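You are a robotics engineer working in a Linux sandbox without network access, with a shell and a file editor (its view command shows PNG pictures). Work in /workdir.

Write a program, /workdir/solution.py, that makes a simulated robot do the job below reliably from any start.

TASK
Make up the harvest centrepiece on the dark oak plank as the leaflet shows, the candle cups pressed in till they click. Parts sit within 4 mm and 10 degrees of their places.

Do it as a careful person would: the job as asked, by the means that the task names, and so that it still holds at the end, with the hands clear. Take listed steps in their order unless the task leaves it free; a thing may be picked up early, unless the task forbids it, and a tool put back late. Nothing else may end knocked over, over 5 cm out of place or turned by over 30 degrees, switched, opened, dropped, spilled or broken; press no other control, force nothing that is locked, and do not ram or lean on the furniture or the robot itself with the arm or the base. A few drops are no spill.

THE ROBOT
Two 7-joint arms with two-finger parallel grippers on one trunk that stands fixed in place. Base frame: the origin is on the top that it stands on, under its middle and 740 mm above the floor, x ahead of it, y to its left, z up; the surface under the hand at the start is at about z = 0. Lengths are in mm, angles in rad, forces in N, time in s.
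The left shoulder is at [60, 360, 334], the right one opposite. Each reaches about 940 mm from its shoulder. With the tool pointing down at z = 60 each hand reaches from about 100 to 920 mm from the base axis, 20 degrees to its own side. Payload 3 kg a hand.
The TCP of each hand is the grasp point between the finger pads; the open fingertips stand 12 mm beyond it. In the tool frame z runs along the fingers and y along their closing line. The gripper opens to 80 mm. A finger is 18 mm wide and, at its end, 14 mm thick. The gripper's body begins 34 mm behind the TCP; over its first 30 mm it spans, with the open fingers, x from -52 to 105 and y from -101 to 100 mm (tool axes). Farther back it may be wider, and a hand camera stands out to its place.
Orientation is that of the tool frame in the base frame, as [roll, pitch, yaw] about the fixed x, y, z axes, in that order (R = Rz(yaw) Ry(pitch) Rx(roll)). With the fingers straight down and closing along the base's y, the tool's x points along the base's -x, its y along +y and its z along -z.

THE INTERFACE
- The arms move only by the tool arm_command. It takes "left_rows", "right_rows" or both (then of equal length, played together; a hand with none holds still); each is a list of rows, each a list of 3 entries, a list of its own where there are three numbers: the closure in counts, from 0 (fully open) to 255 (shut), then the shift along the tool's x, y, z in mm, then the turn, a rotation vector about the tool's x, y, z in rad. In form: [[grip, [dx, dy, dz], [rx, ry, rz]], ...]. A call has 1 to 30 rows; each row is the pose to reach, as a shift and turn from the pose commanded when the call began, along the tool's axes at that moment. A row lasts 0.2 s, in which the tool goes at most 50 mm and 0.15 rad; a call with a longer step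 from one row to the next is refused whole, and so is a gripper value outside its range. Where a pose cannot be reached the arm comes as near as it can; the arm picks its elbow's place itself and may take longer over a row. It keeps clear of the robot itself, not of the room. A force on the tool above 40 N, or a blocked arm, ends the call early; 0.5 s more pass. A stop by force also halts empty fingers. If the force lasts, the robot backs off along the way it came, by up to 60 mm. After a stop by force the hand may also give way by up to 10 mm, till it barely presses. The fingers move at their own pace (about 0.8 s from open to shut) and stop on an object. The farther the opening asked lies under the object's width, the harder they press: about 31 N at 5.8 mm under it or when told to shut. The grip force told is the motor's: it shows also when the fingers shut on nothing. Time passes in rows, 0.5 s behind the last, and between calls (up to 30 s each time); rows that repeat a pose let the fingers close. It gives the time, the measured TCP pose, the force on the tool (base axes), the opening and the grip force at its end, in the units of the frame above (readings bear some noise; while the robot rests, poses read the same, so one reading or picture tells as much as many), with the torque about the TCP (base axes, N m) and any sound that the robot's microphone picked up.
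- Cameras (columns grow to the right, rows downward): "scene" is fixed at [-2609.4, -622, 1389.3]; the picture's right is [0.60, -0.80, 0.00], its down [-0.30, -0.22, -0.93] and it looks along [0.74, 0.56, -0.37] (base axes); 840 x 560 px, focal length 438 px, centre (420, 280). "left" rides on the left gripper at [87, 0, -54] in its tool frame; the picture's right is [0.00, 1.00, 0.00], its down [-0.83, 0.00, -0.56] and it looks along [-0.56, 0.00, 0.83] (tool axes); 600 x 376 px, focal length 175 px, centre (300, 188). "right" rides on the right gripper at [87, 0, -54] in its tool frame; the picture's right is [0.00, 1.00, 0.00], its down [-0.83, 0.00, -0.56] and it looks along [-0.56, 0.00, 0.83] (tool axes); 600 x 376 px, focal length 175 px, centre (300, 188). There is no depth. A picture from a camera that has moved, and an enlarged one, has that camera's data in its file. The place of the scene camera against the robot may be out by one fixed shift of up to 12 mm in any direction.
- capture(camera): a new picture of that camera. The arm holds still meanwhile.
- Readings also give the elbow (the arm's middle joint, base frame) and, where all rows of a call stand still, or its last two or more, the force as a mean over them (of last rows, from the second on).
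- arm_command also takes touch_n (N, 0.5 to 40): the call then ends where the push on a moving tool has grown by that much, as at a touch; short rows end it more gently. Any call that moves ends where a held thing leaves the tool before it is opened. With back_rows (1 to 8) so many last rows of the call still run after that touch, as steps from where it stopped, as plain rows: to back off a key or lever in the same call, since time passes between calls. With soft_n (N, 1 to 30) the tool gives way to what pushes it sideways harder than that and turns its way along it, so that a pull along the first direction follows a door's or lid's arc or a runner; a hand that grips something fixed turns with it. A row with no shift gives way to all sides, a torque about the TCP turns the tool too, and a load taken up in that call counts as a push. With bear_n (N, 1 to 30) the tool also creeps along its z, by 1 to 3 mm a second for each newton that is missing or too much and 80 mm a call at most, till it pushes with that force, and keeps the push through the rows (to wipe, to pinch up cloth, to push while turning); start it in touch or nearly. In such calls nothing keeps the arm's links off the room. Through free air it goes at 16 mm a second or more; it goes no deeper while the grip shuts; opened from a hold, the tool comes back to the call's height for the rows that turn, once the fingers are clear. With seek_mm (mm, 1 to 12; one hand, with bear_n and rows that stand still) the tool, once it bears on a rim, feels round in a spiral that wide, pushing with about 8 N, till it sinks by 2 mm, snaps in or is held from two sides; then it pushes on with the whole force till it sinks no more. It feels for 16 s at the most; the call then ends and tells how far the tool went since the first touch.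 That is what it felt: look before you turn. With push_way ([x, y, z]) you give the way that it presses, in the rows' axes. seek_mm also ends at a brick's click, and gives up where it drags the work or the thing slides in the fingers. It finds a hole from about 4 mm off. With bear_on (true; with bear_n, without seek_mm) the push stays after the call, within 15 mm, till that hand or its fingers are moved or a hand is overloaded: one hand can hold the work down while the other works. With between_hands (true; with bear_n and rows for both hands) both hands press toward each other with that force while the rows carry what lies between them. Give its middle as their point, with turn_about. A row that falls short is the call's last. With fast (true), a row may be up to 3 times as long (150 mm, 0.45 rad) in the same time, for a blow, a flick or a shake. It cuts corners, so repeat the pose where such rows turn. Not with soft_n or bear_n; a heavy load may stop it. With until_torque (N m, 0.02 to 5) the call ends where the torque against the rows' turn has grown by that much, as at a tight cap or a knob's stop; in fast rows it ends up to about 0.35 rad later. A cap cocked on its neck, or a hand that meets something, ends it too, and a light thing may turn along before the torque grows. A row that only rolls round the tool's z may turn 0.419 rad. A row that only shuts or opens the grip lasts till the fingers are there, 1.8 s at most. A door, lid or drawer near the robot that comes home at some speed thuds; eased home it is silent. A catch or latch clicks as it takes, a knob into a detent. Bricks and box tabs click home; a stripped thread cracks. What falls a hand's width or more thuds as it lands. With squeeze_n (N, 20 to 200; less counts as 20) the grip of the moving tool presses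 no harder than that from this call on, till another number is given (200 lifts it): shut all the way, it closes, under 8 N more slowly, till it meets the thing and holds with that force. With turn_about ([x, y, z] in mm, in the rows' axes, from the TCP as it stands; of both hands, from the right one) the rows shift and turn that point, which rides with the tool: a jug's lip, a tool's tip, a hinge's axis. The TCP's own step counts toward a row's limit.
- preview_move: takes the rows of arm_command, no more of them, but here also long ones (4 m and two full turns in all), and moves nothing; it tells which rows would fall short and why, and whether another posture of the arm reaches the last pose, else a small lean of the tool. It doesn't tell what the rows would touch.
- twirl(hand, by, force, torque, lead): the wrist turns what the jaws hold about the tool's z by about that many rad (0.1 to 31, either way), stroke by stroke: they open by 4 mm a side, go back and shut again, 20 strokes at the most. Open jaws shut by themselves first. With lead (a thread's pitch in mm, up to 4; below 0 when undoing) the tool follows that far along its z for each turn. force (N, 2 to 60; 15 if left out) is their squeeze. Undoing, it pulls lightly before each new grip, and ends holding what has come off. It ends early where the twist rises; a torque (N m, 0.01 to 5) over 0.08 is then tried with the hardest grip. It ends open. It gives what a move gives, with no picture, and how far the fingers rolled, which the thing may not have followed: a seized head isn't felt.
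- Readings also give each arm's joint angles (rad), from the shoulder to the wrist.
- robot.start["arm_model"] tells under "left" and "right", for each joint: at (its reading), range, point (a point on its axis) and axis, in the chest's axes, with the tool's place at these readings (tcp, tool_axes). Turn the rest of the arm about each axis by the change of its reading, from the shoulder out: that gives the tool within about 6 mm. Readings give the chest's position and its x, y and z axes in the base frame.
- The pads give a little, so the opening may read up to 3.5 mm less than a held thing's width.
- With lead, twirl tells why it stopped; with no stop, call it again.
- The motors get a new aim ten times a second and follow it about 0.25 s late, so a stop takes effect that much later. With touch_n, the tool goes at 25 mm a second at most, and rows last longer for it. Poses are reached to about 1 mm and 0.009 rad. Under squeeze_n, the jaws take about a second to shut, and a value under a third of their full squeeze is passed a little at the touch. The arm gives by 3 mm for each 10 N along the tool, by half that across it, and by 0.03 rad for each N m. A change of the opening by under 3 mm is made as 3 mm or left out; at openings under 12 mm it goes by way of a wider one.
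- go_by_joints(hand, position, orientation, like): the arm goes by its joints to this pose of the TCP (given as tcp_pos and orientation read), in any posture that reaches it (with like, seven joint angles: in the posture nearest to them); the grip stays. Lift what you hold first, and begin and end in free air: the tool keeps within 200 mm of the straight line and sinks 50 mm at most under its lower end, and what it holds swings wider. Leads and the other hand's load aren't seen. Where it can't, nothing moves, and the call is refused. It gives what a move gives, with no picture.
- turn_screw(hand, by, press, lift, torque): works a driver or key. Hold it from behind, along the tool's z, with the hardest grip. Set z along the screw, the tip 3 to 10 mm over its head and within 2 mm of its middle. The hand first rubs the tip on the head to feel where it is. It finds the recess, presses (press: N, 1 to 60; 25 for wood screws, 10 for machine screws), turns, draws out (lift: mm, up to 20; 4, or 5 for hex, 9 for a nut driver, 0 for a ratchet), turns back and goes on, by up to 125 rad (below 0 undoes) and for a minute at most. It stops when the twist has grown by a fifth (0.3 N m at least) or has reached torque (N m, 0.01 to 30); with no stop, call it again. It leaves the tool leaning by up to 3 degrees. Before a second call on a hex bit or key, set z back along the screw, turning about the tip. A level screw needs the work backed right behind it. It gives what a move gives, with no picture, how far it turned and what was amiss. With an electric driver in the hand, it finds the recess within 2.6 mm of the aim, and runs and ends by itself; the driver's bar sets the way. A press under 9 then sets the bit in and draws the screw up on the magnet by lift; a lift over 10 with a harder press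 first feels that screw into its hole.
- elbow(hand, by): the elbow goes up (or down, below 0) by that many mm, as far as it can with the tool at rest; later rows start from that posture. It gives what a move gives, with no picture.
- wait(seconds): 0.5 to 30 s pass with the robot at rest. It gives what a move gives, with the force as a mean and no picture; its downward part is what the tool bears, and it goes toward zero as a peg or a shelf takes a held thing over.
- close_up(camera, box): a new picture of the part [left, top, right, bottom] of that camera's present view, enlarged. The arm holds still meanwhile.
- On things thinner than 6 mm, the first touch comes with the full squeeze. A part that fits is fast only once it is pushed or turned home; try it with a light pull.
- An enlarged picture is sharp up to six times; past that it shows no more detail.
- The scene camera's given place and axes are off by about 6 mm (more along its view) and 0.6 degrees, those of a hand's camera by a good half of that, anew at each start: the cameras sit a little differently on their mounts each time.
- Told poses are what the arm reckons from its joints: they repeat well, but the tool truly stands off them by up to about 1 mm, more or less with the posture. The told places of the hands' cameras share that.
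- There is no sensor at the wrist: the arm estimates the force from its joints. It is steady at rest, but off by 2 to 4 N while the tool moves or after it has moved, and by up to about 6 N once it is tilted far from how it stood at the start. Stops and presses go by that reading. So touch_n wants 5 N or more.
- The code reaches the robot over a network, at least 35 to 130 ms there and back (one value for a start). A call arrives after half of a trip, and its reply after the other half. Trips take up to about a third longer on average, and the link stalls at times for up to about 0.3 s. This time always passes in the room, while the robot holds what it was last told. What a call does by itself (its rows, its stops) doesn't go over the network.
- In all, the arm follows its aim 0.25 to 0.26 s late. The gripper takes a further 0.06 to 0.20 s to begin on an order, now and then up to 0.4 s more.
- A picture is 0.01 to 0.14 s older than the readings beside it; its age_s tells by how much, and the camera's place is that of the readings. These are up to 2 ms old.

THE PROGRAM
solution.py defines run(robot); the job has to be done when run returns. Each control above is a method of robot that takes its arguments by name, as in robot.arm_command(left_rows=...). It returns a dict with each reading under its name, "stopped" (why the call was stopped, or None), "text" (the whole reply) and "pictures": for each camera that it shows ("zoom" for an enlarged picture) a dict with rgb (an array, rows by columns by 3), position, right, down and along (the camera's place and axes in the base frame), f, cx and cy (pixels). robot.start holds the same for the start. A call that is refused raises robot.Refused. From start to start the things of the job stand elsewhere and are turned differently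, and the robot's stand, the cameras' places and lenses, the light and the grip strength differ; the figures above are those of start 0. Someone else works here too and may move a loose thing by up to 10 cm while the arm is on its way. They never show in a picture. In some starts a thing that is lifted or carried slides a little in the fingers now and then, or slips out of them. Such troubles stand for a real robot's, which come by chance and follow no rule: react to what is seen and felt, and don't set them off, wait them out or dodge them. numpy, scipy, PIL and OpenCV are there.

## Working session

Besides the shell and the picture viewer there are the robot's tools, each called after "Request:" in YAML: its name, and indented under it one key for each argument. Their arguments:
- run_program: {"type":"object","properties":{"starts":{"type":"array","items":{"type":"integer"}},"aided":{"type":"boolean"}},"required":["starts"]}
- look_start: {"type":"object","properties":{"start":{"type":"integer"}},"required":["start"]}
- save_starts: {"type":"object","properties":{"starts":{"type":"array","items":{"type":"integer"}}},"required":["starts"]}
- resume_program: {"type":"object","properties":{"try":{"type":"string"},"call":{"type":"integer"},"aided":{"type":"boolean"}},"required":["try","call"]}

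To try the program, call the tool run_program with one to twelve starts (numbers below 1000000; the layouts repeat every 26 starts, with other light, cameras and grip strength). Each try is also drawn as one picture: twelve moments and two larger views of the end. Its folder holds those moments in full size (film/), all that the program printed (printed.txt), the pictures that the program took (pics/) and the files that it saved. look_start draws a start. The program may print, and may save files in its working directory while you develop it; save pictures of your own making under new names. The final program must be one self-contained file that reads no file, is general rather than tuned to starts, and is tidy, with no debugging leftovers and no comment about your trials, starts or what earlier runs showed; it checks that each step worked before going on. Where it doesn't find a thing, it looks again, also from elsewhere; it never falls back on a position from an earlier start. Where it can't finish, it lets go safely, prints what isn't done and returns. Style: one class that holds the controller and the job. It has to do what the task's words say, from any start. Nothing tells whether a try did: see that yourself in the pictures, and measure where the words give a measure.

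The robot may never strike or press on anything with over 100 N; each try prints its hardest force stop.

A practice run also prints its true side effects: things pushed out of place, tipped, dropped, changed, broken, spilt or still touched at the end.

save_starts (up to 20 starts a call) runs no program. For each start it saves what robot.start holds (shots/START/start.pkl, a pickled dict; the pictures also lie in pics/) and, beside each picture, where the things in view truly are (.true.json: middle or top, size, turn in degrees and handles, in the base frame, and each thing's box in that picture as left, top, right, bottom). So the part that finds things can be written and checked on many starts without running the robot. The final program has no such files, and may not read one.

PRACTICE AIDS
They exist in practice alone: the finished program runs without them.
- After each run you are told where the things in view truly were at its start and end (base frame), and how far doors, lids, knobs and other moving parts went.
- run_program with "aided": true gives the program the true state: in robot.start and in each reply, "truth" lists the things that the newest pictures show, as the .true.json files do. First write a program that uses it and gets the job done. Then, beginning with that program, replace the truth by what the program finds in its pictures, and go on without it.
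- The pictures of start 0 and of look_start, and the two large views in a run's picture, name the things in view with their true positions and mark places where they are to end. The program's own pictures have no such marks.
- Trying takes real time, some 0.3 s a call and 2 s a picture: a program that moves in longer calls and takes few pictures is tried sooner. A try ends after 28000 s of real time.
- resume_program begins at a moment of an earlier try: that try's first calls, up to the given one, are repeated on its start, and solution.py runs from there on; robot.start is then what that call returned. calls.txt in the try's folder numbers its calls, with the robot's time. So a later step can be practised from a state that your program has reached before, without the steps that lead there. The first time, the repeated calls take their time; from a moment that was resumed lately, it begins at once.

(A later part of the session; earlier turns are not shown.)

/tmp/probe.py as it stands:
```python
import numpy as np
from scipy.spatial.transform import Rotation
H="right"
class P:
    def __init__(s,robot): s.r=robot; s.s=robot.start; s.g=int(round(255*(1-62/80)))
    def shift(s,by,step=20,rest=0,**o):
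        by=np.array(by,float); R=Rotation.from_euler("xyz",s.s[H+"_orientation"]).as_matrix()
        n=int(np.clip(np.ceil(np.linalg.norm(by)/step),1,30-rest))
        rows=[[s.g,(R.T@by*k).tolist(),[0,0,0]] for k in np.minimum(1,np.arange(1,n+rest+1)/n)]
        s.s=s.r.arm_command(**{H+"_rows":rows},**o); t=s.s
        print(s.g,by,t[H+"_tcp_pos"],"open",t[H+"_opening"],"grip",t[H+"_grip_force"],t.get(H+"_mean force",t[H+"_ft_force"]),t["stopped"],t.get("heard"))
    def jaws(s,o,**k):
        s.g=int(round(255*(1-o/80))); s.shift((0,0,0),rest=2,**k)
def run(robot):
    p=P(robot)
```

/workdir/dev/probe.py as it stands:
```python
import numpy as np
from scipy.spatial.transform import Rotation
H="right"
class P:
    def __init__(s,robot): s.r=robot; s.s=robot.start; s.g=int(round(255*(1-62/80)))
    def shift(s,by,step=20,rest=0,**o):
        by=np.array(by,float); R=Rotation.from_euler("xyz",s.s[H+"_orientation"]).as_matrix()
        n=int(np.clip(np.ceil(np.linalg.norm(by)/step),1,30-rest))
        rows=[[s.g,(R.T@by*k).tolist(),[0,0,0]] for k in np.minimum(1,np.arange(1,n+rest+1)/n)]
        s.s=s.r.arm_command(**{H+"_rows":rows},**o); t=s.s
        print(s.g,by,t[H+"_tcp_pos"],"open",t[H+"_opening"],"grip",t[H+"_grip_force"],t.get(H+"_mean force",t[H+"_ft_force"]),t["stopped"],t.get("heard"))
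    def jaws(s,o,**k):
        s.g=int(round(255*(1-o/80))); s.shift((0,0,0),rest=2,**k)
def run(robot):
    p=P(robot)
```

Request:
run_program:
  starts: [90,91,92,93,94,95,96,97,98,99,100,101]

```text
start 90: the program ran to its end; ended at 1765 s after 949 calls; force stops 0; side effects: none; picture: runs/057_start90/film.png
truly, at the start (base frame, mm): oak plank middle [182.0, 165.0, 23.0], turned 3.0 degrees; short candle middle [327.0, 427.0, 63.0], turned -89.0 degrees; tall candle middle [325.0, 502.0, 83.0], turned -89.0 degrees; short candle middle [328.0, 352.0, 63.0], turned -89.0 degrees; white gourd middle [332.0, -392.0, 30.0], turned -53.0 degrees; orange gourd middle [155.0, -157.0, 28.0], turned -77.0 degrees; green gourd middle [255.0, -67.0, 20.0], turned -156.0 degrees; striped gourd middle [369.0, 26.0, 31.0], turned -72.0 degrees; heather posy middle [178.0, 30.0, 14.0], turned -3.0 degrees; heather posy middle [418.0, -336.0, 14.0], turned 137.0 degrees; candle cup middle [404.0, 355.0, 21.0], turned -140.0 degrees; candle cup middle [260.0, 310.0, 39.0], turned -137.0 degrees; candle cup middle [174.0, 572.0, 21.0], turned -167.0 degrees; centrepiece leaflet middle [584.0, 188.0, 133.0], turned -85.0 degrees; candle block middle [292.0, 426.0, 17.0], turned -89.0 degrees; gourd block middle [275.0, -235.0, 17.0], turned -90.0 degrees
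truly, at the end (base frame, mm): oak plank middle [181.0, 195.0, 23.0], turned 3.0 degrees; short candle middle [309.0, 228.0, 107.0], turned -132.0 degrees; tall candle middle [180.0, 222.0, 127.0], turned -160.0 degrees; short candle middle [50.0, 216.0, 107.0], turned -20.0 degrees; white gourd middle [58.0, 159.0, 53.0], turned -43.0 degrees; orange gourd middle [140.0, 163.0, 51.0], turned -159.0 degrees; green gourd middle [224.0, 167.0, 58.0], turned 78.0 degrees; striped gourd middle [307.0, 171.0, 54.0], turned -2.0 degrees; heather posy middle [114.0, 220.0, 81.0], turned -173.0 degrees; heather posy middle [241.0, 222.0, 81.0], turned -88.0 degrees; candle cup middle [309.0, 229.0, 51.0], turned 15.0 degrees; candle cup middle [50.0, 217.0, 51.0], turned 155.0 degrees; candle cup middle [179.0, 223.0, 51.0], turned 93.0 degrees

start 91: the program ran to its end; ended at 1588 s after 823 calls; force stops 0; side effects: none; picture: runs/057_start91/film.png
truly, at the start (base frame, mm): oak plank middle [306.0, 97.0, 23.0], turned -91.0 degrees; short candle middle [321.0, 418.0, 63.0], turned -83.0 degrees; tall candle middle [312.0, 493.0, 83.0], turned -83.0 degrees; short candle middle [330.0, 344.0, 63.0], turned -83.0 degrees; white gourd middle [183.0, -39.0, 30.0], turned 169.0 degrees; orange gourd middle [433.0, -122.0, 28.0], turned 112.0 degrees; green gourd middle [469.0, 8.0, 29.0], turned 137.0 degrees; striped gourd middle [197.0, 56.0, 31.0], turned 23.0 degrees; heather posy middle [479.0, -247.0, 14.0], turned 48.0 degrees; heather posy middle [283.0, -424.0, 14.0], turned 44.0 degrees; candle cup middle [215.0, 309.0, 17.0], turned -100.0 degrees; candle cup middle [458.0, 490.0, 21.0], turned -31.0 degrees; centrepiece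 leaflet middle [612.0, 128.0, 133.0], turned -87.0 degrees; candle block middle [286.0, 414.0, 17.0], turned -83.0 degrees; gourd block middle [325.0, -235.0, 17.0], turned -90.0 degrees
truly, at the end (base frame, mm): oak plank middle [306.0, 97.0, 23.0], turned -91.0 degrees; short candle middle [335.0, -34.0, 107.0], turned -157.0 degrees; tall candle middle [335.0, 96.0, 126.0], turned -149.0 degrees; short candle middle [336.0, 226.0, 106.0], turned -30.0 degrees; white gourd middle [278.0, 222.0, 53.0], turned -33.0 degrees; orange gourd middle [277.0, 140.0, 51.0], turned -96.0 degrees; green gourd middle [276.0, 56.0, 58.0], turned 10.0 degrees; striped gourd middle [275.0, -28.0, 54.0], turned 73.0 degrees; heather posy middle [336.0, 162.0, 81.0], turned -73.0 degrees; heather posy middle [334.0, 33.0, 81.0], turned -79.0 degrees; candle cup middle [333.0, -33.0, 51.0], turned 149.0 degrees; candle cup middle [336.0, 227.0, 50.0], turned -138.0 degrees; candle cup middle [335.0, 97.0, 50.0], turned -128.0 degrees

start 92: the program ran to its end; ended at 1642 s after 896 calls; force stops 0; side effects: none; picture: runs/057_start92/film.png
truly, at the start (base frame, mm): oak plank middle [345.0, 101.0, 23.0], turned -80.0 degrees; short candle middle [366.0, 477.0, 63.0], turned -94.0 degrees; tall candle middle [371.0, 551.0, 83.0], turned -94.0 degrees; short candle middle [361.0, 402.0, 63.0], turned -94.0 degrees; white gourd middle [236.0, -372.0, 30.0], turned 129.0 degrees; orange gourd middle [458.0, -174.0, 28.0], turned -68.0 degrees; green gourd middle [284.0, -29.0, 28.0], turned -177.0 degrees; striped gourd middle [472.0, -239.0, 26.0], turned 23.0 degrees; heather posy middle [568.0, -276.0, 14.0], turned 41.0 degrees; heather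 posy middle [143.0, -101.0, 14.0], turned -41.0 degrees; candle cup middle [420.0, 332.0, 21.0], turned -11.0 degrees; centrepiece leaflet middle [586.0, 217.0, 133.0], turned -93.0 degrees; candle block middle [331.0, 479.0, 17.0], turned -94.0 degrees; gourd block middle [325.0, -235.0, 17.0], turned -90.0 degrees
truly, at the end (base frame, mm): oak plank middle [346.0, 101.0, 23.0], turned -80.0 degrees; short candle middle [398.0, -21.0, 107.0], turned 157.0 degrees; tall candle middle [374.0, 106.0, 127.0], turned -178.0 degrees; short candle middle [350.0, 234.0, 106.0], turned -24.0 degrees; white gourd middle [294.0, 219.0, 53.0], turned -140.0 degrees; orange gourd middle [310.0, 137.0, 51.0], turned -174.0 degrees; green gourd middle [324.0, 55.0, 58.0], turned -110.0 degrees; striped gourd middle [339.0, -27.0, 54.0], turned -130.0 degrees; heather posy middle [384.0, 43.0, 81.0], turned 87.0 degrees; heather posy middle [362.0, 171.0, 81.0], turned 105.0 degrees; candle cup middle [397.0, -22.0, 51.0], turned 176.0 degrees; candle cup middle [374.0, 106.0, 51.0], turned -145.0 degrees; candle cup middle [350.0, 234.0, 50.0], turned -30.0 degrees

start 93: the program ran to its end; ended at 1704 s after 942 calls; force stops 0; side effects: none; picture: runs/057_start93/film.png
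truly, at the start (base frame, mm): oak plank middle [314.0, 170.0, 23.0], turned -89.0 degrees; tall candle middle [286.0, 639.0, 83.0], turned -108.0 degrees; green gourd middle [461.0, 188.0, 23.0], turned 14.0 degrees; heather posy middle [472.0, -23.0, 14.0], turned -167.0 degrees; heather posy middle [533.0, -257.0, 14.0], turned 107.0 degrees; candle cup middle [451.0, 555.0, 21.0], turned -165.0 degrees; centrepiece leaflet middle [598.0, 275.0, 133.0], turned -94.0 degrees; candle block middle [230.0, 578.0, 17.0], turned -108.0 degrees
truly, at the end (base frame, mm): oak plank middle [314.0, 170.0, 23.0], turned -89.0 degrees; short candle middle [344.0, 40.0, 106.0], turned 159.0 degrees; tall candle middle [341.0, 170.0, 127.0], turned 158.0 degrees; short candle middle [341.0, 301.0, 107.0], turned -134.0 degrees; white gourd middle [282.0, 295.0, 53.0], turned 65.0 degrees; orange gourd middle [283.0, 211.0, 51.0], turned -26.0 degrees; green gourd middle [284.0, 129.0, 58.0], turned -169.0 degrees; striped gourd middle [285.0, 45.0, 54.0], turned 13.0 degrees; heather posy middle [342.0, 236.0, 81.0], turned -59.0 degrees; heather posy middle [343.0, 105.0, 81.0], turned 95.0 degrees; candle cup middle [343.0, 40.0, 50.0], turned 161.0 degrees; candle cup middle [342.0, 170.0, 51.0], turned -116.0 degrees; corner post middle [430.0, -704.0, 42.0], turned 0.0 degrees; price slate middle [305.0, -625.0, 39.0], turned -90.0 degrees

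start 94: the program ran to its end; ended at 1505 s after 841 calls; force stops 0; side effects: none; picture: runs/057_start94/film.png
truly, at the start (base frame, mm): oak plank middle [239.0, 98.0, 23.0], turned 78.0 degrees; short candle middle [308.0, 444.0, 63.0], turned -100.0 degrees; tall candle middle [321.0, 518.0, 83.0], turned -100.0 degrees; short candle middle [296.0, 370.0, 63.0], turned -100.0 degrees; white gourd middle [405.0, -339.0, 42.0], turned -87.0 degrees; orange gourd middle [452.0, -147.0, 28.0], turned -75.0 degrees; green gourd middle [106.0, -172.0, 27.0], turned 75.0 degrees; striped gourd middle [457.0, -62.0, 31.0], turned 47.0 degrees; heather posy middle [393.0, 59.0, 14.0], turned 30.0 degrees; candle cup middle [465.0, 375.0, 21.0], turned -86.0 degrees; candle cup middle [398.0, 186.0, 21.0], turned 86.0 degrees; centrepiece leaflet middle [610.0, 162.0, 133.0], turned -89.0 degrees; candle block middle [274.0, 450.0, 17.0], turned -100.0 degrees
truly, at the end (base frame, mm): oak plank middle [238.0, 98.0, 23.0], turned 78.0 degrees; short candle middle [238.0, 232.0, 107.0], turned -117.0 degrees; tall candle middle [211.0, 105.0, 126.0], turned -177.0 degrees; short candle middle [184.0, -23.0, 107.0], turned -142.0 degrees; white gourd middle [242.0, -31.0, 53.0], turned -96.0 degrees; orange gourd middle [258.0, 51.0, 51.0], turned 58.0 degrees; green gourd middle [276.0, 133.0, 58.0], turned 0.0 degrees; striped gourd middle [294.0, 214.0, 54.0], turned -154.0 degrees; heather posy middle [195.0, 43.0, 81.0], turned -99.0 degrees; heather posy middle [225.0, 168.0, 81.0], turned 123.0 degrees; candle cup middle [238.0, 231.0, 51.0], turned 84.0 degrees; candle cup middle [211.0, 104.0, 50.0], turned -106.0 degrees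; candle cup middle [183.0, -23.0, 51.0], turned 57.0 degrees

start 95: the program ran to its end; ended at 1657 s after 906 calls; force stops 0; side effects: none; picture: runs/057_start95/film.png
truly, at the start (base frame, mm): oak plank middle [310.0, 100.0, 23.0], turned -90.0 degrees; short candle middle [460.0, 446.0, 63.0], turned -87.0 degrees; tall candle middle [457.0, 521.0, 83.0], turned -87.0 degrees; short candle middle [464.0, 371.0, 63.0], turned -87.0 degrees; white gourd middle [204.0, -5.0, 30.0], turned 8.0 degrees; orange gourd middle [347.0, -434.0, 23.0], turned 104.0 degrees; green gourd middle [518.0, -119.0, 22.0], turned 115.0 degrees; heather posy middle [179.0, -122.0, 14.0], turned -39.0 degrees; heather posy middle [190.0, -202.0, 14.0], turned -21.0 degrees; candle cup middle [427.0, 235.0, 21.0], turned -131.0 degrees; centrepiece leaflet middle [632.0, 164.0, 133.0], turned -92.0 degrees; candle block middle [425.0, 444.0, 17.0], turned -87.0 degrees; gourd block middle [355.0, -255.0, 17.0], turned -86.0 degrees
truly, at the end (base frame, mm): oak plank middle [310.0, 100.0, 23.0], turned -90.0 degrees; short candle middle [338.0, -30.0, 107.0], turned -18.0 degrees; tall candle middle [338.0, 100.0, 126.0], turned 91.0 degrees; short candle middle [338.0, 230.0, 107.0], turned -84.0 degrees; white gourd middle [280.0, 225.0, 53.0], turned -133.0 degrees; orange gourd middle [280.0, 142.0, 51.0], turned 11.0 degrees; green gourd middle [280.0, 58.0, 58.0], turned 15.0 degrees; striped gourd middle [280.0, -25.0, 54.0], turned 56.0 degrees; heather posy middle [338.0, 165.0, 81.0], turned -3.0 degrees; heather posy middle [338.0, 35.0, 81.0], turned -144.0 degrees; candle cup middle [338.0, -30.0, 51.0], turned -119.0 degrees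; candle cup middle [338.0, 230.0, 51.0], turned -179.0 degrees; candle cup middle [338.0, 100.0, 50.0], turned 46.0 degrees

start 96: the program ran to its end; ended at 2196 s after 1172 calls; force stops 0; side effects: cp green broken; picture: runs/057_start96/film.png
truly, at the start (base frame, mm): oak plank middle [321.0, 130.0, 23.0], turned -86.0 degrees; short candle middle [381.0, 476.0, 63.0], turned -87.0 degrees; tall candle middle [377.0, 551.0, 83.0], turned -87.0 degrees; short candle middle [384.0, 401.0, 63.0], turned -87.0 degrees; white gourd middle [367.0, -402.0, 30.0], turned -122.0 degrees; orange gourd middle [229.0, -144.0, 18.0], turned -119.0 degrees; green gourd middle [209.0, -95.0, 22.0], turned -74.0 degrees; striped gourd middle [436.0, -42.0, 31.0], turned -106.0 degrees; heather posy middle [418.0, -111.0, 14.0], turned -112.0 degrees; heather posy middle [84.0, -137.0, 14.0], turned -141.0 degrees; candle cup middle [460.0, 388.0, 21.0], turned -176.0 degrees; candle cup middle [218.0, 358.0, 21.0], turned 106.0 degrees; candle cup middle [444.0, 119.0, 21.0], turned 29.0 degrees; centrepiece leaflet middle [642.0, 94.0, 133.0], turned -94.0 degrees; candle block middle [346.0, 475.0, 17.0], turned -87.0 degrees; gourd block middle [325.0, -235.0, 17.0], turned -90.0 degrees
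truly, at the end (base frame, mm): oak plank middle [320.0, 130.0, 23.0], turned -86.0 degrees; short candle middle [358.0, 2.0, 106.0], turned 170.0 degrees; tall candle middle [348.0, 132.0, 127.0], turned -150.0 degrees; short candle middle [339.0, 261.0, 107.0], turned -28.0 degrees; white gourd middle [283.0, 253.0, 53.0], turned 139.0 degrees; orange gourd middle [288.0, 170.0, 51.0], turned 95.0 degrees; green gourd middle [294.0, 87.0, 58.0], turned 20.0 degrees; striped gourd middle [299.0, 3.0, 54.0], turned -95.0 degrees; heather posy middle [344.0, 197.0, 81.0], turned -41.0 degrees; heather posy middle [349.0, 64.0, 81.0], turned -106.0 degrees; candle cup middle [357.0, 2.0, 50.0], turned -154.0 degrees; candle cup middle [340.0, 262.0, 51.0], turned 36.0 degrees; candle cup middle [348.0, 132.0, 51.0], turned 164.0 degrees
Looking again: the striped gourd is not where it was.

start 97: the program ran to its end; ended at 1638 s after 912 calls; force stops 0; side effects: none; picture: runs/057_start97/film.png
truly, at the start (base frame, mm): oak plank middle [259.0, 180.0, 23.0], turned 91.0 degrees; short candle middle [430.0, 565.0, 63.0], turned -100.0 degrees; tall candle middle [443.0, 638.0, 83.0], turned -100.0 degrees; short candle middle [418.0, 491.0, 63.0], turned -100.0 degrees; white gourd middle [447.0, -146.0, 30.0], turned -53.0 degrees; orange gourd middle [424.0, -217.0, 17.0], turned 172.0 degrees; striped gourd middle [199.0, -111.0, 31.0], turned 161.0 degrees; heather posy middle [421.0, 96.0, 14.0], turned -102.0 degrees; heather posy middle [109.0, -132.0, 14.0], turned -178.0 degrees; candle cup middle [199.0, 642.0, 21.0], turned -58.0 degrees; candle cup middle [449.0, 234.0, 21.0], turned -150.0 degrees; candle cup middle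 [464.0, 368.0, 21.0], turned 161.0 degrees; centrepiece leaflet middle [604.0, 146.0, 133.0], turned -90.0 degrees; candle block middle [396.0, 570.0, 17.0], turned -100.0 degrees; gourd block middle [325.0, -135.0, 17.0], turned -90.0 degrees
truly, at the end (base frame, mm): oak plank middle [259.0, 180.0, 23.0], turned 91.0 degrees; short candle middle [229.0, 310.0, 107.0], turned -34.0 degrees; tall candle middle [232.0, 180.0, 127.0], turned 86.0 degrees; short candle middle [233.0, 50.0, 106.0], turned 167.0 degrees; white gourd middle [290.0, 55.0, 53.0], turned 57.0 degrees; orange gourd middle [289.0, 139.0, 51.0], turned 2.0 degrees; green gourd middle [289.0, 223.0, 58.0], turned 169.0 degrees; striped gourd middle [287.0, 305.0, 54.0], turned -170.0 degrees; heather posy middle [231.0, 115.0, 81.0], turned 146.0 degrees; heather posy middle [231.0, 244.0, 81.0], turned -110.0 degrees; candle cup middle [230.0, 310.0, 51.0], turned -109.0 degrees; candle cup middle [233.0, 50.0, 50.0], turned 63.0 degrees; candle cup middle [231.0, 180.0, 51.0], turned 159.0 degrees; corner post middle [430.0, -704.0, 42.0], turned 0.0 degrees; price slate middle [305.0, -625.0, 39.0], turned -90.0 degrees
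Looking again: the heather posy is not in the fingers.
Looking again: the heather posy is not in the fingers.

start 98: the program ran to its end; ended at 1810 s after 994 calls; force stops 0; side effects: none; picture: runs/057_start98/film.png
truly, at the start (base frame, mm): oak plank middle [250.0, 205.0, 23.0], turned 7.0 degrees; short candle middle [402.0, 479.0, 63.0], turned -78.0 degrees; tall candle middle [386.0, 552.0, 83.0], turned -78.0 degrees; short candle middle [418.0, 406.0, 63.0], turned -78.0 degrees; white gourd middle [422.0, -335.0, 30.0], turned -31.0 degrees; orange gourd middle [190.0, -211.0, 17.0], turned -8.0 degrees; green gourd middle [425.0, -145.0, 24.0], turned -135.0 degrees; striped gourd middle [199.0, -81.0, 31.0], turned -124.0 degrees; heather posy middle [202.0, -138.0, 14.0], turned 157.0 degrees; heather posy middle [362.0, 41.0, 14.0], turned -48.0 degrees; candle cup middle [400.0, 643.0, 20.0], turned 165.0 degrees; candle cup middle [477.0, 412.0, 21.0], turned -20.0 degrees; candle block middle [368.0, 472.0, 17.0], turned -78.0 degrees; centrepiece leaflet middle [628.0, 269.0, 133.0], turned -93.0 degrees; gourd block middle [325.0, -185.0, 17.0], turned -90.0 degrees
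truly, at the end (base frame, mm): oak plank middle [250.0, 205.0, 23.0], turned 7.0 degrees; short candle middle [376.0, 250.0, 107.0], turned -111.0 degrees; tall candle middle [247.0, 233.0, 127.0], turned -92.0 degrees; short candle middle [117.0, 217.0, 106.0], turned -70.0 degrees; white gourd middle [130.0, 161.0, 53.0], turned -87.0 degrees; orange gourd middle [211.0, 170.0, 51.0], turned -52.0 degrees; green gourd middle [295.0, 181.0, 58.0], turned 149.0 degrees; striped gourd middle [378.0, 191.0, 54.0], turned 80.0 degrees; heather posy middle [311.0, 241.0, 81.0], turned 73.0 degrees; heather posy middle [182.0, 225.0, 81.0], turned -137.0 degrees; candle cup middle [375.0, 250.0, 51.0], turned -72.0 degrees; candle cup middle [117.0, 217.0, 50.0], turned -99.0 degrees; candle cup middle [246.0, 233.0, 51.0], turned -68.0 degrees
Looking again: the striped gourd is not in the fingers.

start 99: the program ran to its end; ended at 1702 s after 904 calls; force stops 0; side effects: none; picture: runs/057_start99/film.png
truly, at the start (base frame, mm): oak plank middle [258.0, -21.0, 23.0], turned 85.0 degrees; short candle middle [358.0, 306.0, 63.0], turned -106.0 degrees; tall candle middle [379.0, 378.0, 83.0], turned -106.0 degrees; short candle middle [337.0, 234.0, 63.0], turned -106.0 degrees; white gourd middle [459.0, -425.0, 23.0], turned -70.0 degrees; orange gourd middle [439.0, -130.0, 28.0], turned 70.0 degrees; striped gourd middle [247.0, -551.0, 31.0], turned 146.0 degrees; heather posy middle [409.0, -534.0, 14.0], turned -172.0 degrees; heather posy middle [392.0, -309.0, 14.0], turned 28.0 degrees; candle cup middle [464.0, 348.0, 21.0], turned -43.0 degrees; centrepiece leaflet middle [604.0, 89.0, 133.0], turned -91.0 degrees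; gourd block middle [282.0, -394.0, 17.0], turned -71.0 degrees; candle block middle [324.0, 316.0, 17.0], turned -106.0 degrees
truly, at the end (base frame, mm): oak plank middle [258.0, -21.0, 23.0], turned 85.0 degrees; short candle middle [241.0, 111.0, 107.0], turned -174.0 degrees; tall candle middle [230.0, -19.0, 127.0], turned -94.0 degrees; short candle middle [218.0, -147.0, 106.0], turned -159.0 degrees; white gourd middle [277.0, -148.0, 53.0], turned 85.0 degrees; orange gourd middle [284.0, -65.0, 51.0], turned 158.0 degrees; green gourd middle [291.0, 18.0, 58.0], turned -59.0 degrees; striped gourd middle [299.0, 101.0, 54.0], turned -91.0 degrees; heather posy middle [235.0, 47.0, 81.0], turned -75.0 degrees; heather posy middle [225.0, -85.0, 81.0], turned -61.0 degrees; candle cup middle [241.0, 111.0, 51.0], turned 100.0 degrees; candle cup middle [230.0, -18.0, 51.0], turned -36.0 degrees; candle cup middle [218.0, -148.0, 50.0], turned -109.0 degrees

start 100: the program ran to its end; ended at 1933 s after 1019 calls; force stops 0; side effects: none; picture: runs/057_start100/film.png
truly, at the start (base frame, mm): oak plank middle [246.0, 105.0, 23.0], turned 165.0 degrees; short candle middle [360.0, 330.0, 63.0], turned -90.0 degrees; tall candle middle [360.0, 405.0, 83.0], turned -90.0 degrees; short candle middle [360.0, 255.0, 63.0], turned -90.0 degrees; white gourd middle [309.0, -453.0, 42.0], turned -170.0 degrees; orange gourd middle [437.0, -441.0, 28.0], turned -171.0 degrees; green gourd middle [425.0, -319.0, 27.0], turned 177.0 degrees; striped gourd middle [273.0, -104.0, 31.0], turned -174.0 degrees; heather posy middle [476.0, -357.0, 14.0], turned -49.0 degrees; heather posy middle [175.0, -237.0, 14.0], turned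 7.0 degrees; candle cup middle [357.0, 493.0, 21.0], turned 176.0 degrees; candle cup middle [198.0, 315.0, 21.0], turned 2.0 degrees; candle cup middle [448.0, 439.0, 21.0], turned 36.0 degrees; centrepiece leaflet middle [586.0, 5.0, 133.0], turned -89.0 degrees; candle block middle [325.0, 330.0, 17.0], turned -90.0 degrees; gourd block middle [325.0, -335.0, 17.0], turned -90.0 degrees
truly, at the end (base frame, mm): oak plank middle [246.0, 105.0, 23.0], turned 165.0 degrees; short candle middle [113.0, 112.0, 107.0], turned 162.0 degrees; tall candle middle [239.0, 77.0, 126.0], turned -129.0 degrees; short candle middle [364.0, 43.0, 106.0], turned -52.0 degrees; white gourd middle [375.0, 101.0, 53.0], turned -130.0 degrees; orange gourd middle [294.0, 123.0, 51.0], turned -63.0 degrees; green gourd middle [214.0, 145.0, 58.0], turned 60.0 degrees; striped gourd middle [133.0, 166.0, 54.0], turned -142.0 degrees; heather posy middle [176.0, 95.0, 81.0], turned 35.0 degrees; heather posy middle [301.0, 60.0, 81.0], turned 143.0 degrees; candle cup middle [113.0, 112.0, 51.0], turned 89.0 degrees; candle cup middle [364.0, 44.0, 50.0], turned -74.0 degrees; candle cup middle [238.0, 78.0, 50.0], turned -52.0 degrees

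start 101: the program ran to its end; ended at 1804 s after 988 calls; force stops 0; side effects: none; picture: runs/057_start101/film.png
truly, at the start (base frame, mm): oak plank middle [269.0, -200.0, 23.0], turned 104.0 degrees; short candle middle [318.0, 125.0, 63.0], turned -109.0 degrees; tall candle middle [343.0, 196.0, 83.0], turned -109.0 degrees; short candle middle [294.0, 54.0, 63.0], turned -109.0 degrees; white gourd middle [124.0, -509.0, 24.0], turned -48.0 degrees; orange gourd middle [396.0, -523.0, 23.0], turned -38.0 degrees; green gourd middle [440.0, -195.0, 20.0], turned 11.0 degrees; striped gourd middle [436.0, -359.0, 31.0], turned 38.0 degrees; heather posy middle [457.0, -681.0, 14.0], turned 105.0 degrees; heather posy middle [278.0, -423.0, 36.0], turned -74.0 degrees; candle cup middle [456.0, 51.0, 21.0], turned -125.0 degrees; candle cup middle [464.0, -130.0, 21.0], turned 91.0 degrees; candle cup middle [185.0, 102.0, 17.0], turned 29.0 degrees; centrepiece leaflet middle [615.0, -251.0, 133.0], turned -92.0 degrees; gourd block middle [258.0, -554.0, 17.0], turned -93.0 degrees; candle block middle [285.0, 136.0, 17.0], turned -109.0 degrees
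truly, at the end (base frame, mm): oak plank middle [269.0, -200.0, 23.0], turned 104.0 degrees; short candle middle [210.0, -81.0, 107.0], turned 53.0 degrees; tall candle middle [242.0, -207.0, 127.0], turned 11.0 degrees; short candle middle [274.0, -334.0, 107.0], turned 59.0 degrees; white gourd middle [329.0, -315.0, 53.0], turned -61.0 degrees; orange gourd middle [308.0, -234.0, 51.0], turned 1.0 degrees; green gourd middle [288.0, -152.0, 58.0], turned -166.0 degrees; striped gourd middle [268.0, -71.0, 54.0], turned 152.0 degrees; heather posy middle [226.0, -141.0, 81.0], turned -75.0 degrees; heather posy middle [260.0, -272.0, 81.0], turned -131.0 degrees; candle cup middle [210.0, -81.0, 51.0], turned -31.0 degrees; candle cup middle [274.0, -333.0, 51.0], turned -27.0 degrees; candle cup middle [242.0, -207.0, 51.0], turned 45.0 degrees
```

```bash
cd /workdir && for d in runs/057_*; do echo -n "${d##*t}: "; grep -E "\] (lean|draw)" $d/log.txt | sed 's/.*\] //; s/lean //; s/\/.*//' | tr '\n' ';'; echo; done; sh dev/lg.sh 057_96 | sed -n '/===== white gourd/,$p' | cut -c1-130 | grep -v -E "^final|extent" | head -90
```

```text
100: 5.86 1;draw L3;0.48 2;4.2 1;draw R4;2.75 2;
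101: 2.75 1;2.29 1;
90: 0.3 1;0.82 1;
91: 0.22 1;0.27 1;
92: 0.43 1;1.42 1;
93: 0.94 1;6.39 1;draw L4;3.87 2;draw L5;0.41 3;
94: 2.49 1;1.1 1;
95: 1.59 1;3.72 1;draw L3;4.91 2;draw L3;0.8 3;
96: 0.34 1;3.0 1;draw L3;5.96 2;draw L3;4.41 3;draw L3;4.71 4;draw L3;4.95 5;
97: 1.25 1;1.74 1;
98: 0.52 1;3.76 1;draw L4;0.77 2;
99: 5.32 1;draw R4;2.66 2;1.71 1;
1275 ===== white gourd 5 t 1369.9 cpu 92.29
examine white gourd [365.78 -401.61 36.07] [0.55 0.39 -0.83] tilt 1.38 fit 0.83 33
direct 0 46 [0] R4/l24,24/a-24/s0/h0.6/o18/w46
check 109 0.46 0.79
shut 42.0 18.2 [0.39 -0.55 0.34] [1.5 -0.37 0.2]
over R3/l24/a-24/s0/h0.6/o12/w46 
NO ROUTE left 35 [0.71 -0.67 -0.94 2. -0.58 1.68 -0.62] [-1.87 0.88 1.08 2.34 -0.31 1.43 0.73] other [1.12 0.56 0.13 1.95 -0.86 0.
NO ROUTE left 50 [0.71 -0.67 -0.94 2. -0.58 1.68 -0.62] [-1.87 0.88 1.08 2.34 -0.31 1.43 0.73] other [1.12 0.56 0.13 1.95 -0.86 0.
NO ROUTE left 20 [0.71 -0.67 -0.94 2. -0.58 1.68 -0.62] [-1.87 0.88 1.08 2.34 -0.31 1.43 0.73] other [1.12 0.56 0.13 1.95 -0.86 0.
measured white gourd [-0.17 0.32 -0.21] 2.49 fit 0.19 open 41.8 sep 52 34
 push 1.8/-0 0.9/1
verify white gourd [-0.24 -0.37 -0.04] 0.94 fit 0.66 35
1401 ===== orange gourd 6 t 1493.2 cpu 114.42
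examine orange gourd [224.06 -144.62 21.38] [0.62 -0.76 -0.65] tilt 54.06 fit 0.82 36
direct 0 46.6 [20, -20, 38, -38] NONE
stopover L13/l9,10/a56/s-20/h0.8/o18/w47
check 117 0.67 0.88
shut 41.4 17.7 [0.44 0.62 0.12] [-0.99 0.41 -2.54]
shift left [-0. -0. -11.5] TOUCH None [-1.8 3. 0.2]
laid [147.01 47.51 1.26] 52.84 [-1.8 3. 0.2]
1454 ===== orange gourd 6 t 1567.0 cpu 120.24
examine orange gourd [166.2 64.98 20.83] [-0.2 -2.02 -1.27] tilt 55.06 fit 0.88 37
direct 0 46.6 [0] R5/l32,24/a-24/s0/h1.1/o18/w47
check 121 0.5 0.82
shut 42.5 18.2 [0.36 0.11 -0.37] [0.92 -1.01 1.88]
over R3/l24/a-24/s0/h1.1/o12/w47 
measured orange gourd [-0.47 0.17 0.52] 0.8 fit 0.46 open 42.5 sep 66 38
 push 1.7/0 0.5/1
verify orange gourd [-0.1 1.03 -0.43] 1.56 fit 0.89 39
1541 ===== green gourd 7 t 1681.7 cpu 124.86
examine green gourd [210.89 -105.06 22.42] [1.42 -1.52 0.26] tilt 91.19 fit 0.76 40
direct 0 44 [0] L5/l36,56/a56/s0/h0.1/o18/w44
check 129 0.57 0.39
shut 39.6 13.7 [0.35 0.03 -0.44] [1.48 2.22 -0.63]
over L3/l56/a56/s0/h0.1/o12/w44 
measured green gourd [8.45 2.64 4.59] 3.16 fit 0.14 open 39.4 sep 71 41
NO TIP
measured green gourd [0.82 2.05 1.04] 0.48 fit 0.37 open 39.4 sep 80 42
over L2/l56/a56/s-0/h0.1/o12/w44 
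 push 2.7/2 2.7/7
verify green gourd [0.46 1.35 -1.01] 4.16 fit 0.5 43
1679 ===== striped gourd 8 t 1826.6 cpu 131.93
examine striped gourd [435.52 -42.69 37.88] [0.6 0.55 0.] tilt 2.06 fit 0.88 44
direct 0 46 [0] R3/l15,16/a-16/s0/h0.6/o18/w46
check 140 86.8 -0.34
1703 SETBACK the striped gourd is not where it was
1703 ===== striped gourd 8 t 1862.4 cpu 135.42
1724 stock 45
examine striped gourd [468.91 73.86 20.] [0.52 1.13 -0.69] tilt 143.2 fit 0.78 46
direct 0 46 [0] NONE
stopover L16/l35,57/a112/s0/h0.6/o18/w46
check 154 0.5 0.88
shut 42.2 18.3 [0.12 0.64 -0.23] [0.81 1.31 -2.29]
laid [497.23 -235.56 1.3] 54.7 [0.4 1.5 2.8]
1782 ===== striped gourd 8 t 1964.0 cpu 144.06
examine striped gourd [526.1 -237.03 22.05] [-2.15 -1.54 -1.21] tilt 57.09 fit 0.75 47
direct 0 46 [0] R4/l34,24/a-24/s0/h0.6/o18/w46
check 158 0.31 0.8
shut 42.2 19.6 [0.42 -0.07 0.25] [0.21 -0.93 3.53]
over R3/l24/a-24/s0/h0.6/o12/w46 
NO ROUTE left 35 [0.45 0.26 0.15 2.17 0.59 0.78 -1.94] [-0.39 0.11 0.91 2.69 -2.37 -0.51 0.86] other [0.54 0.2 0.57 2.82 0.52 -0.3
measured striped gourd [-0.2 -0.3 -0.73] 1.34 fit 0.57 open 42.0 sep 71 48
 push 2.0/-1 0.8/-0
anchor NONE [161, 162]
verify striped gourd [0.13 0.5 -1.04] 1.3 fit 0.65 49
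anchor NONE [165, 166]
verify heather posy [-0.5 -0.27 1.54] 1.24 fit 0.51 50
anchor NONE [167, 168]
verify heather posy [-1.42 -1.54 0.74] 5.3 fit 0.5 51
anchor NONE [169, 170]
verify tall candle [-0.64 -0.3 -1.] 0.24 fit 0.48 52
anchor NONE [171, 172]
verify short candle [0.05 -0.16 0.41] 0.79 fit 0.85 53
anchor NONE [173, 174]
verify orange gourd [-0.45 0.48 -0.81] 1.12 fit 0.86 54
anchor NONE [175, 176]
verify green gourd [1.8 0.69 -1.21] 1.59 fit 0.62 55
anchor NONE [177, 178]
verify striped gourd [-0.55 1.57 -0.9] 3.36 fit 0.78 56
END 2196.2 cpu 162.26 [320.69 129.45 4.78]
```

```bash
cd /workdir && sh dev/lg.sh 057_96 1541 1679 all | cut -c1-170; python3 - <<'EOF'
import glob,re
for f in sorted(glob.glob('/workdir/runs/0[2-5]*/log.txt')):
    r=f.split('/')[-2]
    if r[:3] not in('027','028','029','030','031','051','057'): continue
    cur=None;o=[]
    for l in open(f):
        if '=====' in l: cur='green' in l
        if cur:
            m=re.search(r'examine .*tilt (\S+)',l)
            if m: o.append('t%.0f'%float(m[1]))
            m=re.search(r'shut (\S+) (\S+)',l)
            if m: o.append('%s/%.0f'%(m[1],float(m[2])))
            m=re.search(r'open (\S+)',l)
            if m: o.append('o'+m[1])
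            m=re.search(r'push (\S+) \[(.*?)\]',l)
            if m and float(m[2].split()[2])>3.5: o.append('P%.0f'%float(m[2].split()[2]))
    print(r.replace('_start','_'),*o)
EOF
```

```text
verify orange gourd [-0.1 1.03 -0.43] 1.56 fit 0.89 39
1541 ===== green gourd 7 t 1681.7 cpu 124.86
examine green gourd [210.89 -105.06 22.42] [1.42 -1.52 0.26] tilt 91.19 fit 0.76 40
direct 0 44 [0] L5/l36,56/a56/s0/h0.1/o18/w44
check 129 0.57 0.39
shut 39.6 13.7 [0.35 0.03 -0.44] [1.48 2.22 -0.63]
over L3/l56/a56/s0/h0.1/o12/w44 
anchor [(130, [7, 8]), (131, [7, 8])] [-1.41 -0.44] -0.13 [0.18 0.49 -0.12 0.43 -0.29 -0.25] max 0.28
measured green gourd [8.45 2.64 4.59] 3.16 fit 0.14 open 39.4 sep 71 41
NO TIP
measured green gourd [0.82 2.05 1.04] 0.48 fit 0.37 open 39.4 sep 80 42
anchor [(134, [7, 8])] [-0.3 -0.11] -0.01 [0.13 0.05 0.28] max 0.12
over L2/l56/a56/s-0/h0.1/o12/w44 
aligned [0.22 -0.18 0.22] [-2.2 1.8 0.8] True
 push 2.7/2 2.7/7
anchor [(135, []), (136, [8])] [0.01 -0.34] 0.02 [0. -0. -0. -0.01 0.15 -0.13] max 0.07
verify green gourd [0.46 1.35 -1.01] 4.16 fit 0.5 43
1679 ===== striped gourd 8 t 1826.6 cpu 131.93
027_27 t147 42.1/16 t94 42.1/15 o42.1
027_37 t144 42.6/17 t58 42.5/17 o42.5
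027_42 t141 42.6/18 t58 42.8/18 o42.6
027_43 t86 41.6/18 o41.6
027_44 t92 39.8/18 o38.8
027_45 t81 42.8/16 o42.8
027_47 t144 41.9/19 t59 42.2/18 o42.2
027_51 t141 42.4/18 t59 42.4/18 o42.4
027_52 t133 42.2/16 t83 42.2/15 o42.2
027_55 t96 42.8/14 t58 42.8/17 o42.8
027_59 t57 40.9/19 t95 40.9/20 o40.6
027_64 t58 43.0/18 o43.0
051_66 t140 42.0/17 t60 t59 t59 t59 40.0/16 o40.0 o40.0 o40.0 o40.0
051_72 t95 40.7/17 t140 40.7/15 t84 t84 40.7/16 t59 40.5/16 o40.5
051_75 t64 42.3/18 o42.3
051_76 t142 42.0/17 t59 43.1/18 o43.1
051_77 t142 41.9/18 t59 42.2/18 o42.2
051_79 t147 43.0/17 t83 42.7/16 o42.7
051_80 t145 41.9/15 t59 42.2/18 o42.2
051_82 t141 42.2/18 t59 41.8/17 o41.2
051_83 t147 41.0/16 t90 40.2/15 o40.2
051_85 t57 42.1/18 t57 42.2/18 o42.2
051_88 t141 42.3/17 t59 42.3/17 o42.3
051_89 t144 42.5/17 t105 42.1/19 t58 42.1/16 o42.1
057_100 t129 42.9/16 t58 42.0/16 o42.0
057_101 t63 42.5/16 o42.5 P5 o42.5
057_90 t58 42.9/18 o42.9
057_91 t146 43.2/17 t87 42.6/17 o42.6
057_92 t140 41.7/15 t91 42.0/17 o42.0
057_93 t94 41.9/18 t58 42.6/17 o42.6
057_94 t141 41.1/17 t58 41.1/17 o41.1
057_95 t87 42.2/19 o42.2
057_96 t91 39.6/14 o39.4 o39.4 P7
057_97 t81 42.9/18 o42.9
057_98 t94 43.1/17 t88 42.5/15 o42.5
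057_99 t144 41.6/20 t59 42.4/19 o42.4
```

```bash
cd /workdir && for d in runs/03[3-9]_* runs/04*_* runs/050*; do echo "== $d $(wc -l < $d/printed.txt)"; head -12 $d/printed.txt | sed -E 's/\[[^]]*\] open/open/; s/\[[-0-9., ]*\] None None$//' | cut -c1-60 | tr '\n' ';' | cut -c1-520; echo; done 2>/dev/null | head -60; python3 - <<'EOF'
import re
for l in open('/workdir/runs/057_start96/calls.txt'):
    m=l.split()
    if 1705<float(m[1])<1728 or 1800<float(m[1])<1820: print(m[0],m[1],m[3][:3],end='; ')
EOF
```

```text
== runs/033_start66 1
{'right_tcp_pos': [528.1, -115.7, 80.7], 'right_orientation';

== runs/034_start66 1
{'right_tcp_pos': [276.9, -35.8, 27.4], 'right_orientation':;

== runs/035_start66 3
112 [0. 0. 0.] open 45.0 grip 0.2 ;122 [0. 0. 0.] open 40.8 grip 5.6 ;132 [0. 0. 0.] open 40.0 grip 10.2 ;

== runs/036_start66 25
112 [0. 0. 0.] open 45.0 grip 0.2 ;122 [0. 0. 0.] open 40.8 grip 5.6 ;time: 1245.9;left_tcp_pos: [426.3, 613.3, 471.0];left_orientation: [-3.117, -0.119, 2.627];left_ft_force: [-0.2, -1.1, 1.1];left_mean force: [-0.07, -1.02, 1.05];left_ft_torque: [-0.22, 0.11, 0.23];left_opening: 57.5;left_grip_force: 0.2;left_joint angles: [0.716, -0.661, -0.941, 1.997, -0.569, 1.;left_elbow: [-14.2, 512.0, 613.0];

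== runs/037_start66 2
112 [0. 0. 0.] open 45.0 grip 0.2 ;[{'name': 'green gourd', 'centre': [284.0, -30.0, 28.0], 'si;

== runs/038_start66 6
71 [0. 0. 0.] open 57.8 grip 0.0 ;81 [0. 0. 0.] open 54.8 grip 0.1 ;91 [0. 0. 0.] open 51.8 grip 0.1 ;101 [0. 0. 0.] open 48.8 grip 0.0 ;112 [0. 0. 0.] open 45.0 grip 1.8 ;[{'name': 'green gourd', 'centre': [285.0, -30.0, 28.0], 'si;

== runs/039_start66 10
91 [0. 0. 0.] open 51.0 grip 0.0 ;101 [0. 0. 0.] open 48.0 grip 0.1 ;112 [0. 0. 0.] open 44.0 grip 4.8 [-1.65, 4.46, 0.39] stoppe;122 [0. 0. 0.] open 43.0 grip 9.7 ;132 [0. 0. 0.] open 41.2 grip 16.3 ;132 [ 0.  0. 30.] open 41.0 grip 15.8 ;132 [ 0.  0. 60.] open 41.0 grip 15.7 ;142 [0. 0. 0.] open 40.5 grip 16.9 ;152 [0. 0. 0.] open 40.5 grip 16.4 ;163 [0. 0. 0.] open 40.5 grip 17.3 ;

== runs/040_start66 10
71 [0. 0. 0.] open 57.8 grip 0.0 ;81 [0. 0. 0.] open 54.8 grip 0.1 ;91 [0. 0. 0.] open 51.8 grip 0.1 ;101 [0. 0. 0.] open 48.8 grip 0.0 ;112 [0. 0. 0.] open 45.0 grip 1.8 ;122 [0. 0. 0.] open 42.8 grip 9.3 ;132 [0. 0. 0.] open 40.5 grip 16.2 ;142 [0. 0. 0.] open 37.5 grip 14.8 ;152 [0. 0. 0.] open 35.2 grip 20.0 ;163 [0. 0. 0.] open 31.8 grip 20.6 ;

== runs/041_start44 12
71 [0. 0. 0.] open 57.5 grip 0.1 ;81 [0. 0. 0.] open 54.6 grip 0.2 ;91 [0. 0. 0.] open 51.5 grip 0.1 ;101 [0. 0. 0.] open 48.5 grip 0.1 ;112 [0. 0. 0.] open 44.9 grip 1.5 ;122 [0. 0. 0.] open 42.8 grip 8.4 ;132 [0. 0. 0.] open 41.5 grip 14.1 ;142 [0. 0. 0.] open 39.6 grip 16.6 ;255 [0. 0. 0.] open 38.9 grip 16.7 ;255 [ 0.  0. 30.] open 38.9 grip 17.3 ;255 [ 0.  0. 60.] open 38.9 grip 17.7 ;255 [0. 0. 0.] open 38.9 grip 17.5 ;

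== runs/042_start73 10
1 1242.6 43.7 13.0 None None;2 1244.1 43.7 13.4 None None;3 1245.9 40.9 0.1 stopped (right hand): the held thing left ;4 1247.4 40.9 0.0 None None;3 1250.0 40.9 0.1 None None;4 1252.5 40.9 0.0 None None;3 1255.1 40.9 0.0 None None;4 1257.6 40.9 0.1 None None;3 1260.2 40.9 0.0 None None;4 1262.7 40.9 0.0 None None;

== runs/043_start73 10
1 1242.6 43.4 16.7 None None;2 1244.1 43.4 17.1 None None;3 1246.7 43.4 16.6 None None;4 1249.2 43.4 16.8 None None;3 1251.8 43.4 16.1 None None;4 1254.3 43.1 16.1 None None;3 1256.9 43.1 15.7 None None;4 1259.4 43.1 16.0 None None;3 1262.0 43.1 16.2 None None;4 1264.5 43.1 16.3 None None;

== runs/044_start73 17
1 1242.6 43.7 13.0 None None (array([ 1.38, -0.35, 14.88]), ;2 1244.2 43.7 13.1 None None (array([ 1.43, -0.07, 14.75]), ;[ 0.58  0.05  0.01  2.68  0.69  0.23 -1.29] [ 0.46 -0.08  0.;3 1245.2 43.7 12.9 None None (array([ 1.15, -0.7 , 15.11]), ;3 1246.3 43.7 13.1 None None (array([ 2.21, -0.24, 14.3 ]), ;3 1247.3 43.7 12.5 None None (array([ 1.23, -0.5 , 14.64]), ;3 1248.5 43.7 12.8 None None (array([ 1.64, -0.62, 14.32]), ;3 1249.6 43.7 12.8 None None (array([ 2.41, -0.34, 14.76]), ;3 1250.7 43.7 13.2 None None (ar

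== runs/045_start73 4
1 1242.6 43.4 16.7 None None;2 1244.1 43.4 17.1 None None;3 1246.7 43.4 16.7 None None;4 1249.2 43.4 17.0 None None;

== runs/046_start73 11
51.8(1.3s) 51.8/0 | 48.6(1.2s) 48.7/0 | 45.5(1.1s) 45.0/5 45;51.1(1.4s) 51.5/0 | 48.0(1.2s) 48.4/0 | 44.9(1.1s) 45.6/3 45;50.5(1.9s) 49.3/0 | 47.4(1.2s) 46.5/0 | 44.2(1.3s) 45.3/5 45;49.9(1.3s) 49.3/0 | 46.7(1.2s) 46.5/1 | 43.6(1.4s) 45.0/7 45;49.3(1.3s) 49.6/0 | 46.1(1.2s) 46.2/2 46.2/2 46.2/2 | 43.0(1;51.8(1.3s) 51.1/0 | 48.0(1.2s) 48.4/0 | 44.2(1.6s)* 42.8/24 ;51.1(1.3s) 50.8/0 | 47.4(1.2s) 47.7/0 | 43.6(1.4s) 45.3/5 45;50.5(1.8s) 49.6/0 | 46.7(1.2s) 46.5/0 | 43.0(1.5s) 44.6/9 44;49.9(1.3s) 49.3/0 | 46.1(1.2s) 4

== runs/047_start73 3
255 43.4/16 43.4/16 43.4/16 43.4/16 43.4/16 43.4/16 43.4/17 ;134 43.4/16 43.4/16 43.4/16 43.4/17 43.4/16 43.4/16 43.4/16 ;128 40.3/0 40.3/0 40.0/0 40.0/0 40.0/0 40.0/0 40.0/0 40.0/0 ;

== runs/048_start73 1
129 43.4/16 43.4/16 43.4/16 43.4/16 43.4/16 43.4/16 43.4/17 ;

== runs/049_start44 1
136 40.1/16 40.1/15 40.1/16 40.3/14 40.1/15 40.0/16 40.1/13 ;

== runs/050_start66 1
136 41.8/17 40.8/17 40.5/16 40.2/17 40.2/17 40.2/17 40.2/17 ;

907 1705.3 go_; 908 1708.5 arm; 909 1711.7 go_; 910 1714.1 go_; 911 1716.4 arm; 912 1717.5 wai; 913 1717.8 clo; 914 1718.8 arm; 915 1723.9 arm; 916 1724.9 arm; 953 1801.2 arm; 954 1807.8 arm; 955 1809.1 arm; 956 1810.5 arm; 957 1811.5 arm; 958 1813.0 arm; 959 1814.8 arm; 960 1816.2 arm; 961 1819.1 go_; 
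```

```bash
cd /workdir && cp solution.py dev/sol_057.py && sed 's/^H="right"/H="left"/' dev/probe.py > solution.py && cat >> solution.py <<'EOF'
    s=robot.start; print(s["left_tcp_pos"],s["left_orientation"],s["left_opening"],s["left_grip_force"])
    r=robot.capture(camera="left"); t=r.get("truth"); t=t["things"] if isinstance(t,dict) else t
    print([x for x in t if "green" in x["name"]])
EOF
```

```text
(no output)
```

Request:
resume_program:
  try: "057_start96"
  call: 953
  aided: true

```text
start 96: the program ran to its end; ended at 1801 s after 1 calls; force stops 0; side effects: cp green broken; cp green is still touched; picture: runs/058_start96/film.png
truly, at the start (base frame, mm): oak plank middle [321.0, 130.0, 23.0], turned -86.0 degrees; short candle middle [381.0, 476.0, 63.0], turned -87.0 degrees; tall candle middle [377.0, 551.0, 83.0], turned -87.0 degrees; short candle middle [384.0, 401.0, 63.0], turned -87.0 degrees; white gourd middle [367.0, -402.0, 30.0], turned -122.0 degrees; orange gourd middle [229.0, -144.0, 18.0], turned -119.0 degrees; green gourd middle [209.0, -95.0, 22.0], turned -74.0 degrees; striped gourd middle [436.0, -42.0, 31.0], turned -106.0 degrees; heather posy middle [418.0, -111.0, 14.0], turned -112.0 degrees; heather posy middle [84.0, -137.0, 14.0], turned -141.0 degrees; candle cup middle [460.0, 388.0, 21.0], turned -176.0 degrees; candle cup middle [218.0, 358.0, 21.0], turned 106.0 degrees; candle cup middle [444.0, 119.0, 21.0], turned 29.0 degrees; centrepiece leaflet middle [642.0, 94.0, 133.0], turned -94.0 degrees; candle block middle [346.0, 475.0, 17.0], turned -87.0 degrees; gourd block middle [325.0, -235.0, 17.0], turned -90.0 degrees
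truly, at the end (base frame, mm): oak plank middle [320.0, 130.0, 23.0], turned -86.0 degrees; short candle middle [358.0, 2.0, 106.0], turned 170.0 degrees; tall candle middle [348.0, 132.0, 127.0], turned -150.0 degrees; short candle middle [340.0, 261.0, 107.0], turned -28.0 degrees; white gourd middle [283.0, 253.0, 53.0], turned 139.0 degrees; orange gourd middle [288.0, 170.0, 51.0], turned 95.0 degrees; green gourd middle [295.0, 89.0, 81.0], turned 20.0 degrees; striped gourd middle [436.0, -42.0, 31.0], turned -106.0 degrees; heather posy middle [344.0, 196.0, 81.0], turned -41.0 degrees; heather posy middle [349.0, 64.0, 81.0], turned -107.0 degrees; candle cup middle [357.0, 2.0, 50.0], turned -154.0 degrees; candle cup middle [340.0, 262.0, 51.0], turned 36.0 degrees; candle cup middle [348.0, 132.0, 51.0], turned 164.0 degrees; gourd block middle [325.0, -235.0, 17.0], turned -90.0 degrees; centrepiece leaflet middle [642.0, 94.0, 133.0], turned -94.0 degrees; candle block middle [346.0, 475.0, 17.0], turned -87.0 degrees
[288.8, 84.4, 92.7] [-3.131, -0.979, 0.613] 39.4 12.9
[{'name': 'green gourd', 'centre': [295.0, 89.0, 81.0], 'size': [45.0, 47.0, 69.0], 'yaw': 20.0, 'tilt': 2, 'foot_top_z': [46.0, 117.0]}]
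```

```bash
cd /workdir && sed -n 916,921p runs/057_start96/calls.txt
```

```text
916 1724.9 s arm_command
917 1728.3 s arm_command
918 1730.2 s arm_command
919 1731.8 s arm_command
920 1736.5 s go_by_joints
921 1739.3 s arm_command
```

Request:
resume_program:
  try: "057_start96"
  call: 916
  aided: true

```text
start 96: the program ran to its end; ended at 1725 s after 1 calls; force stops 0; side effects: none; picture: runs/059_start96/film.png
truly, at the start (base frame, mm): oak plank middle [321.0, 130.0, 23.0], turned -86.0 degrees; short candle middle [381.0, 476.0, 63.0], turned -87.0 degrees; tall candle middle [377.0, 551.0, 83.0], turned -87.0 degrees; short candle middle [384.0, 401.0, 63.0], turned -87.0 degrees; white gourd middle [367.0, -402.0, 30.0], turned -122.0 degrees; orange gourd middle [229.0, -144.0, 18.0], turned -119.0 degrees; green gourd middle [209.0, -95.0, 22.0], turned -74.0 degrees; striped gourd middle [436.0, -42.0, 31.0], turned -106.0 degrees; heather posy middle [418.0, -111.0, 14.0], turned -112.0 degrees; heather posy middle [84.0, -137.0, 14.0], turned -141.0 degrees; candle cup middle [460.0, 388.0, 21.0], turned -176.0 degrees; candle cup middle [218.0, 358.0, 21.0], turned 106.0 degrees; candle cup middle [444.0, 119.0, 21.0], turned 29.0 degrees; centrepiece leaflet middle [642.0, 94.0, 133.0], turned -94.0 degrees; candle block middle [346.0, 475.0, 17.0], turned -87.0 degrees; gourd block middle [325.0, -235.0, 17.0], turned -90.0 degrees
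truly, at the end (base frame, mm): oak plank middle [320.0, 130.0, 23.0], turned -86.0 degrees; short candle middle [358.0, 2.0, 106.0], turned 170.0 degrees; tall candle middle [348.0, 132.0, 127.0], turned -150.0 degrees; short candle middle [340.0, 261.0, 107.0], turned -28.0 degrees; white gourd middle [283.0, 253.0, 53.0], turned 139.0 degrees; orange gourd middle [288.0, 170.0, 51.0], turned 95.0 degrees; green gourd middle [211.0, -98.0, 23.0], turned 169.0 degrees; striped gourd middle [436.0, -42.0, 31.0], turned -106.0 degrees; heather posy middle [344.0, 196.0, 81.0], turned -41.0 degrees; heather posy middle [349.0, 64.0, 81.0], turned -107.0 degrees; candle cup middle [357.0, 2.0, 50.0], turned -154.0 degrees; candle cup middle [340.0, 262.0, 51.0], turned 36.0 degrees; candle cup middle [348.0, 132.0, 51.0], turned 164.0 degrees; gourd block middle [325.0, -235.0, 17.0], turned -90.0 degrees
[210.8, -107.0, 24.7] [-2.93, 0.602, -1.347] 62.5 0.1
[{'name': 'green gourd', 'centre': [211.0, -98.0, 23.0], 'size': [45.0, 47.0, 69.0], 'yaw': 169.0, 'tilt': 91, 'foot_top_z': [-2.0, 47.0]}]
```

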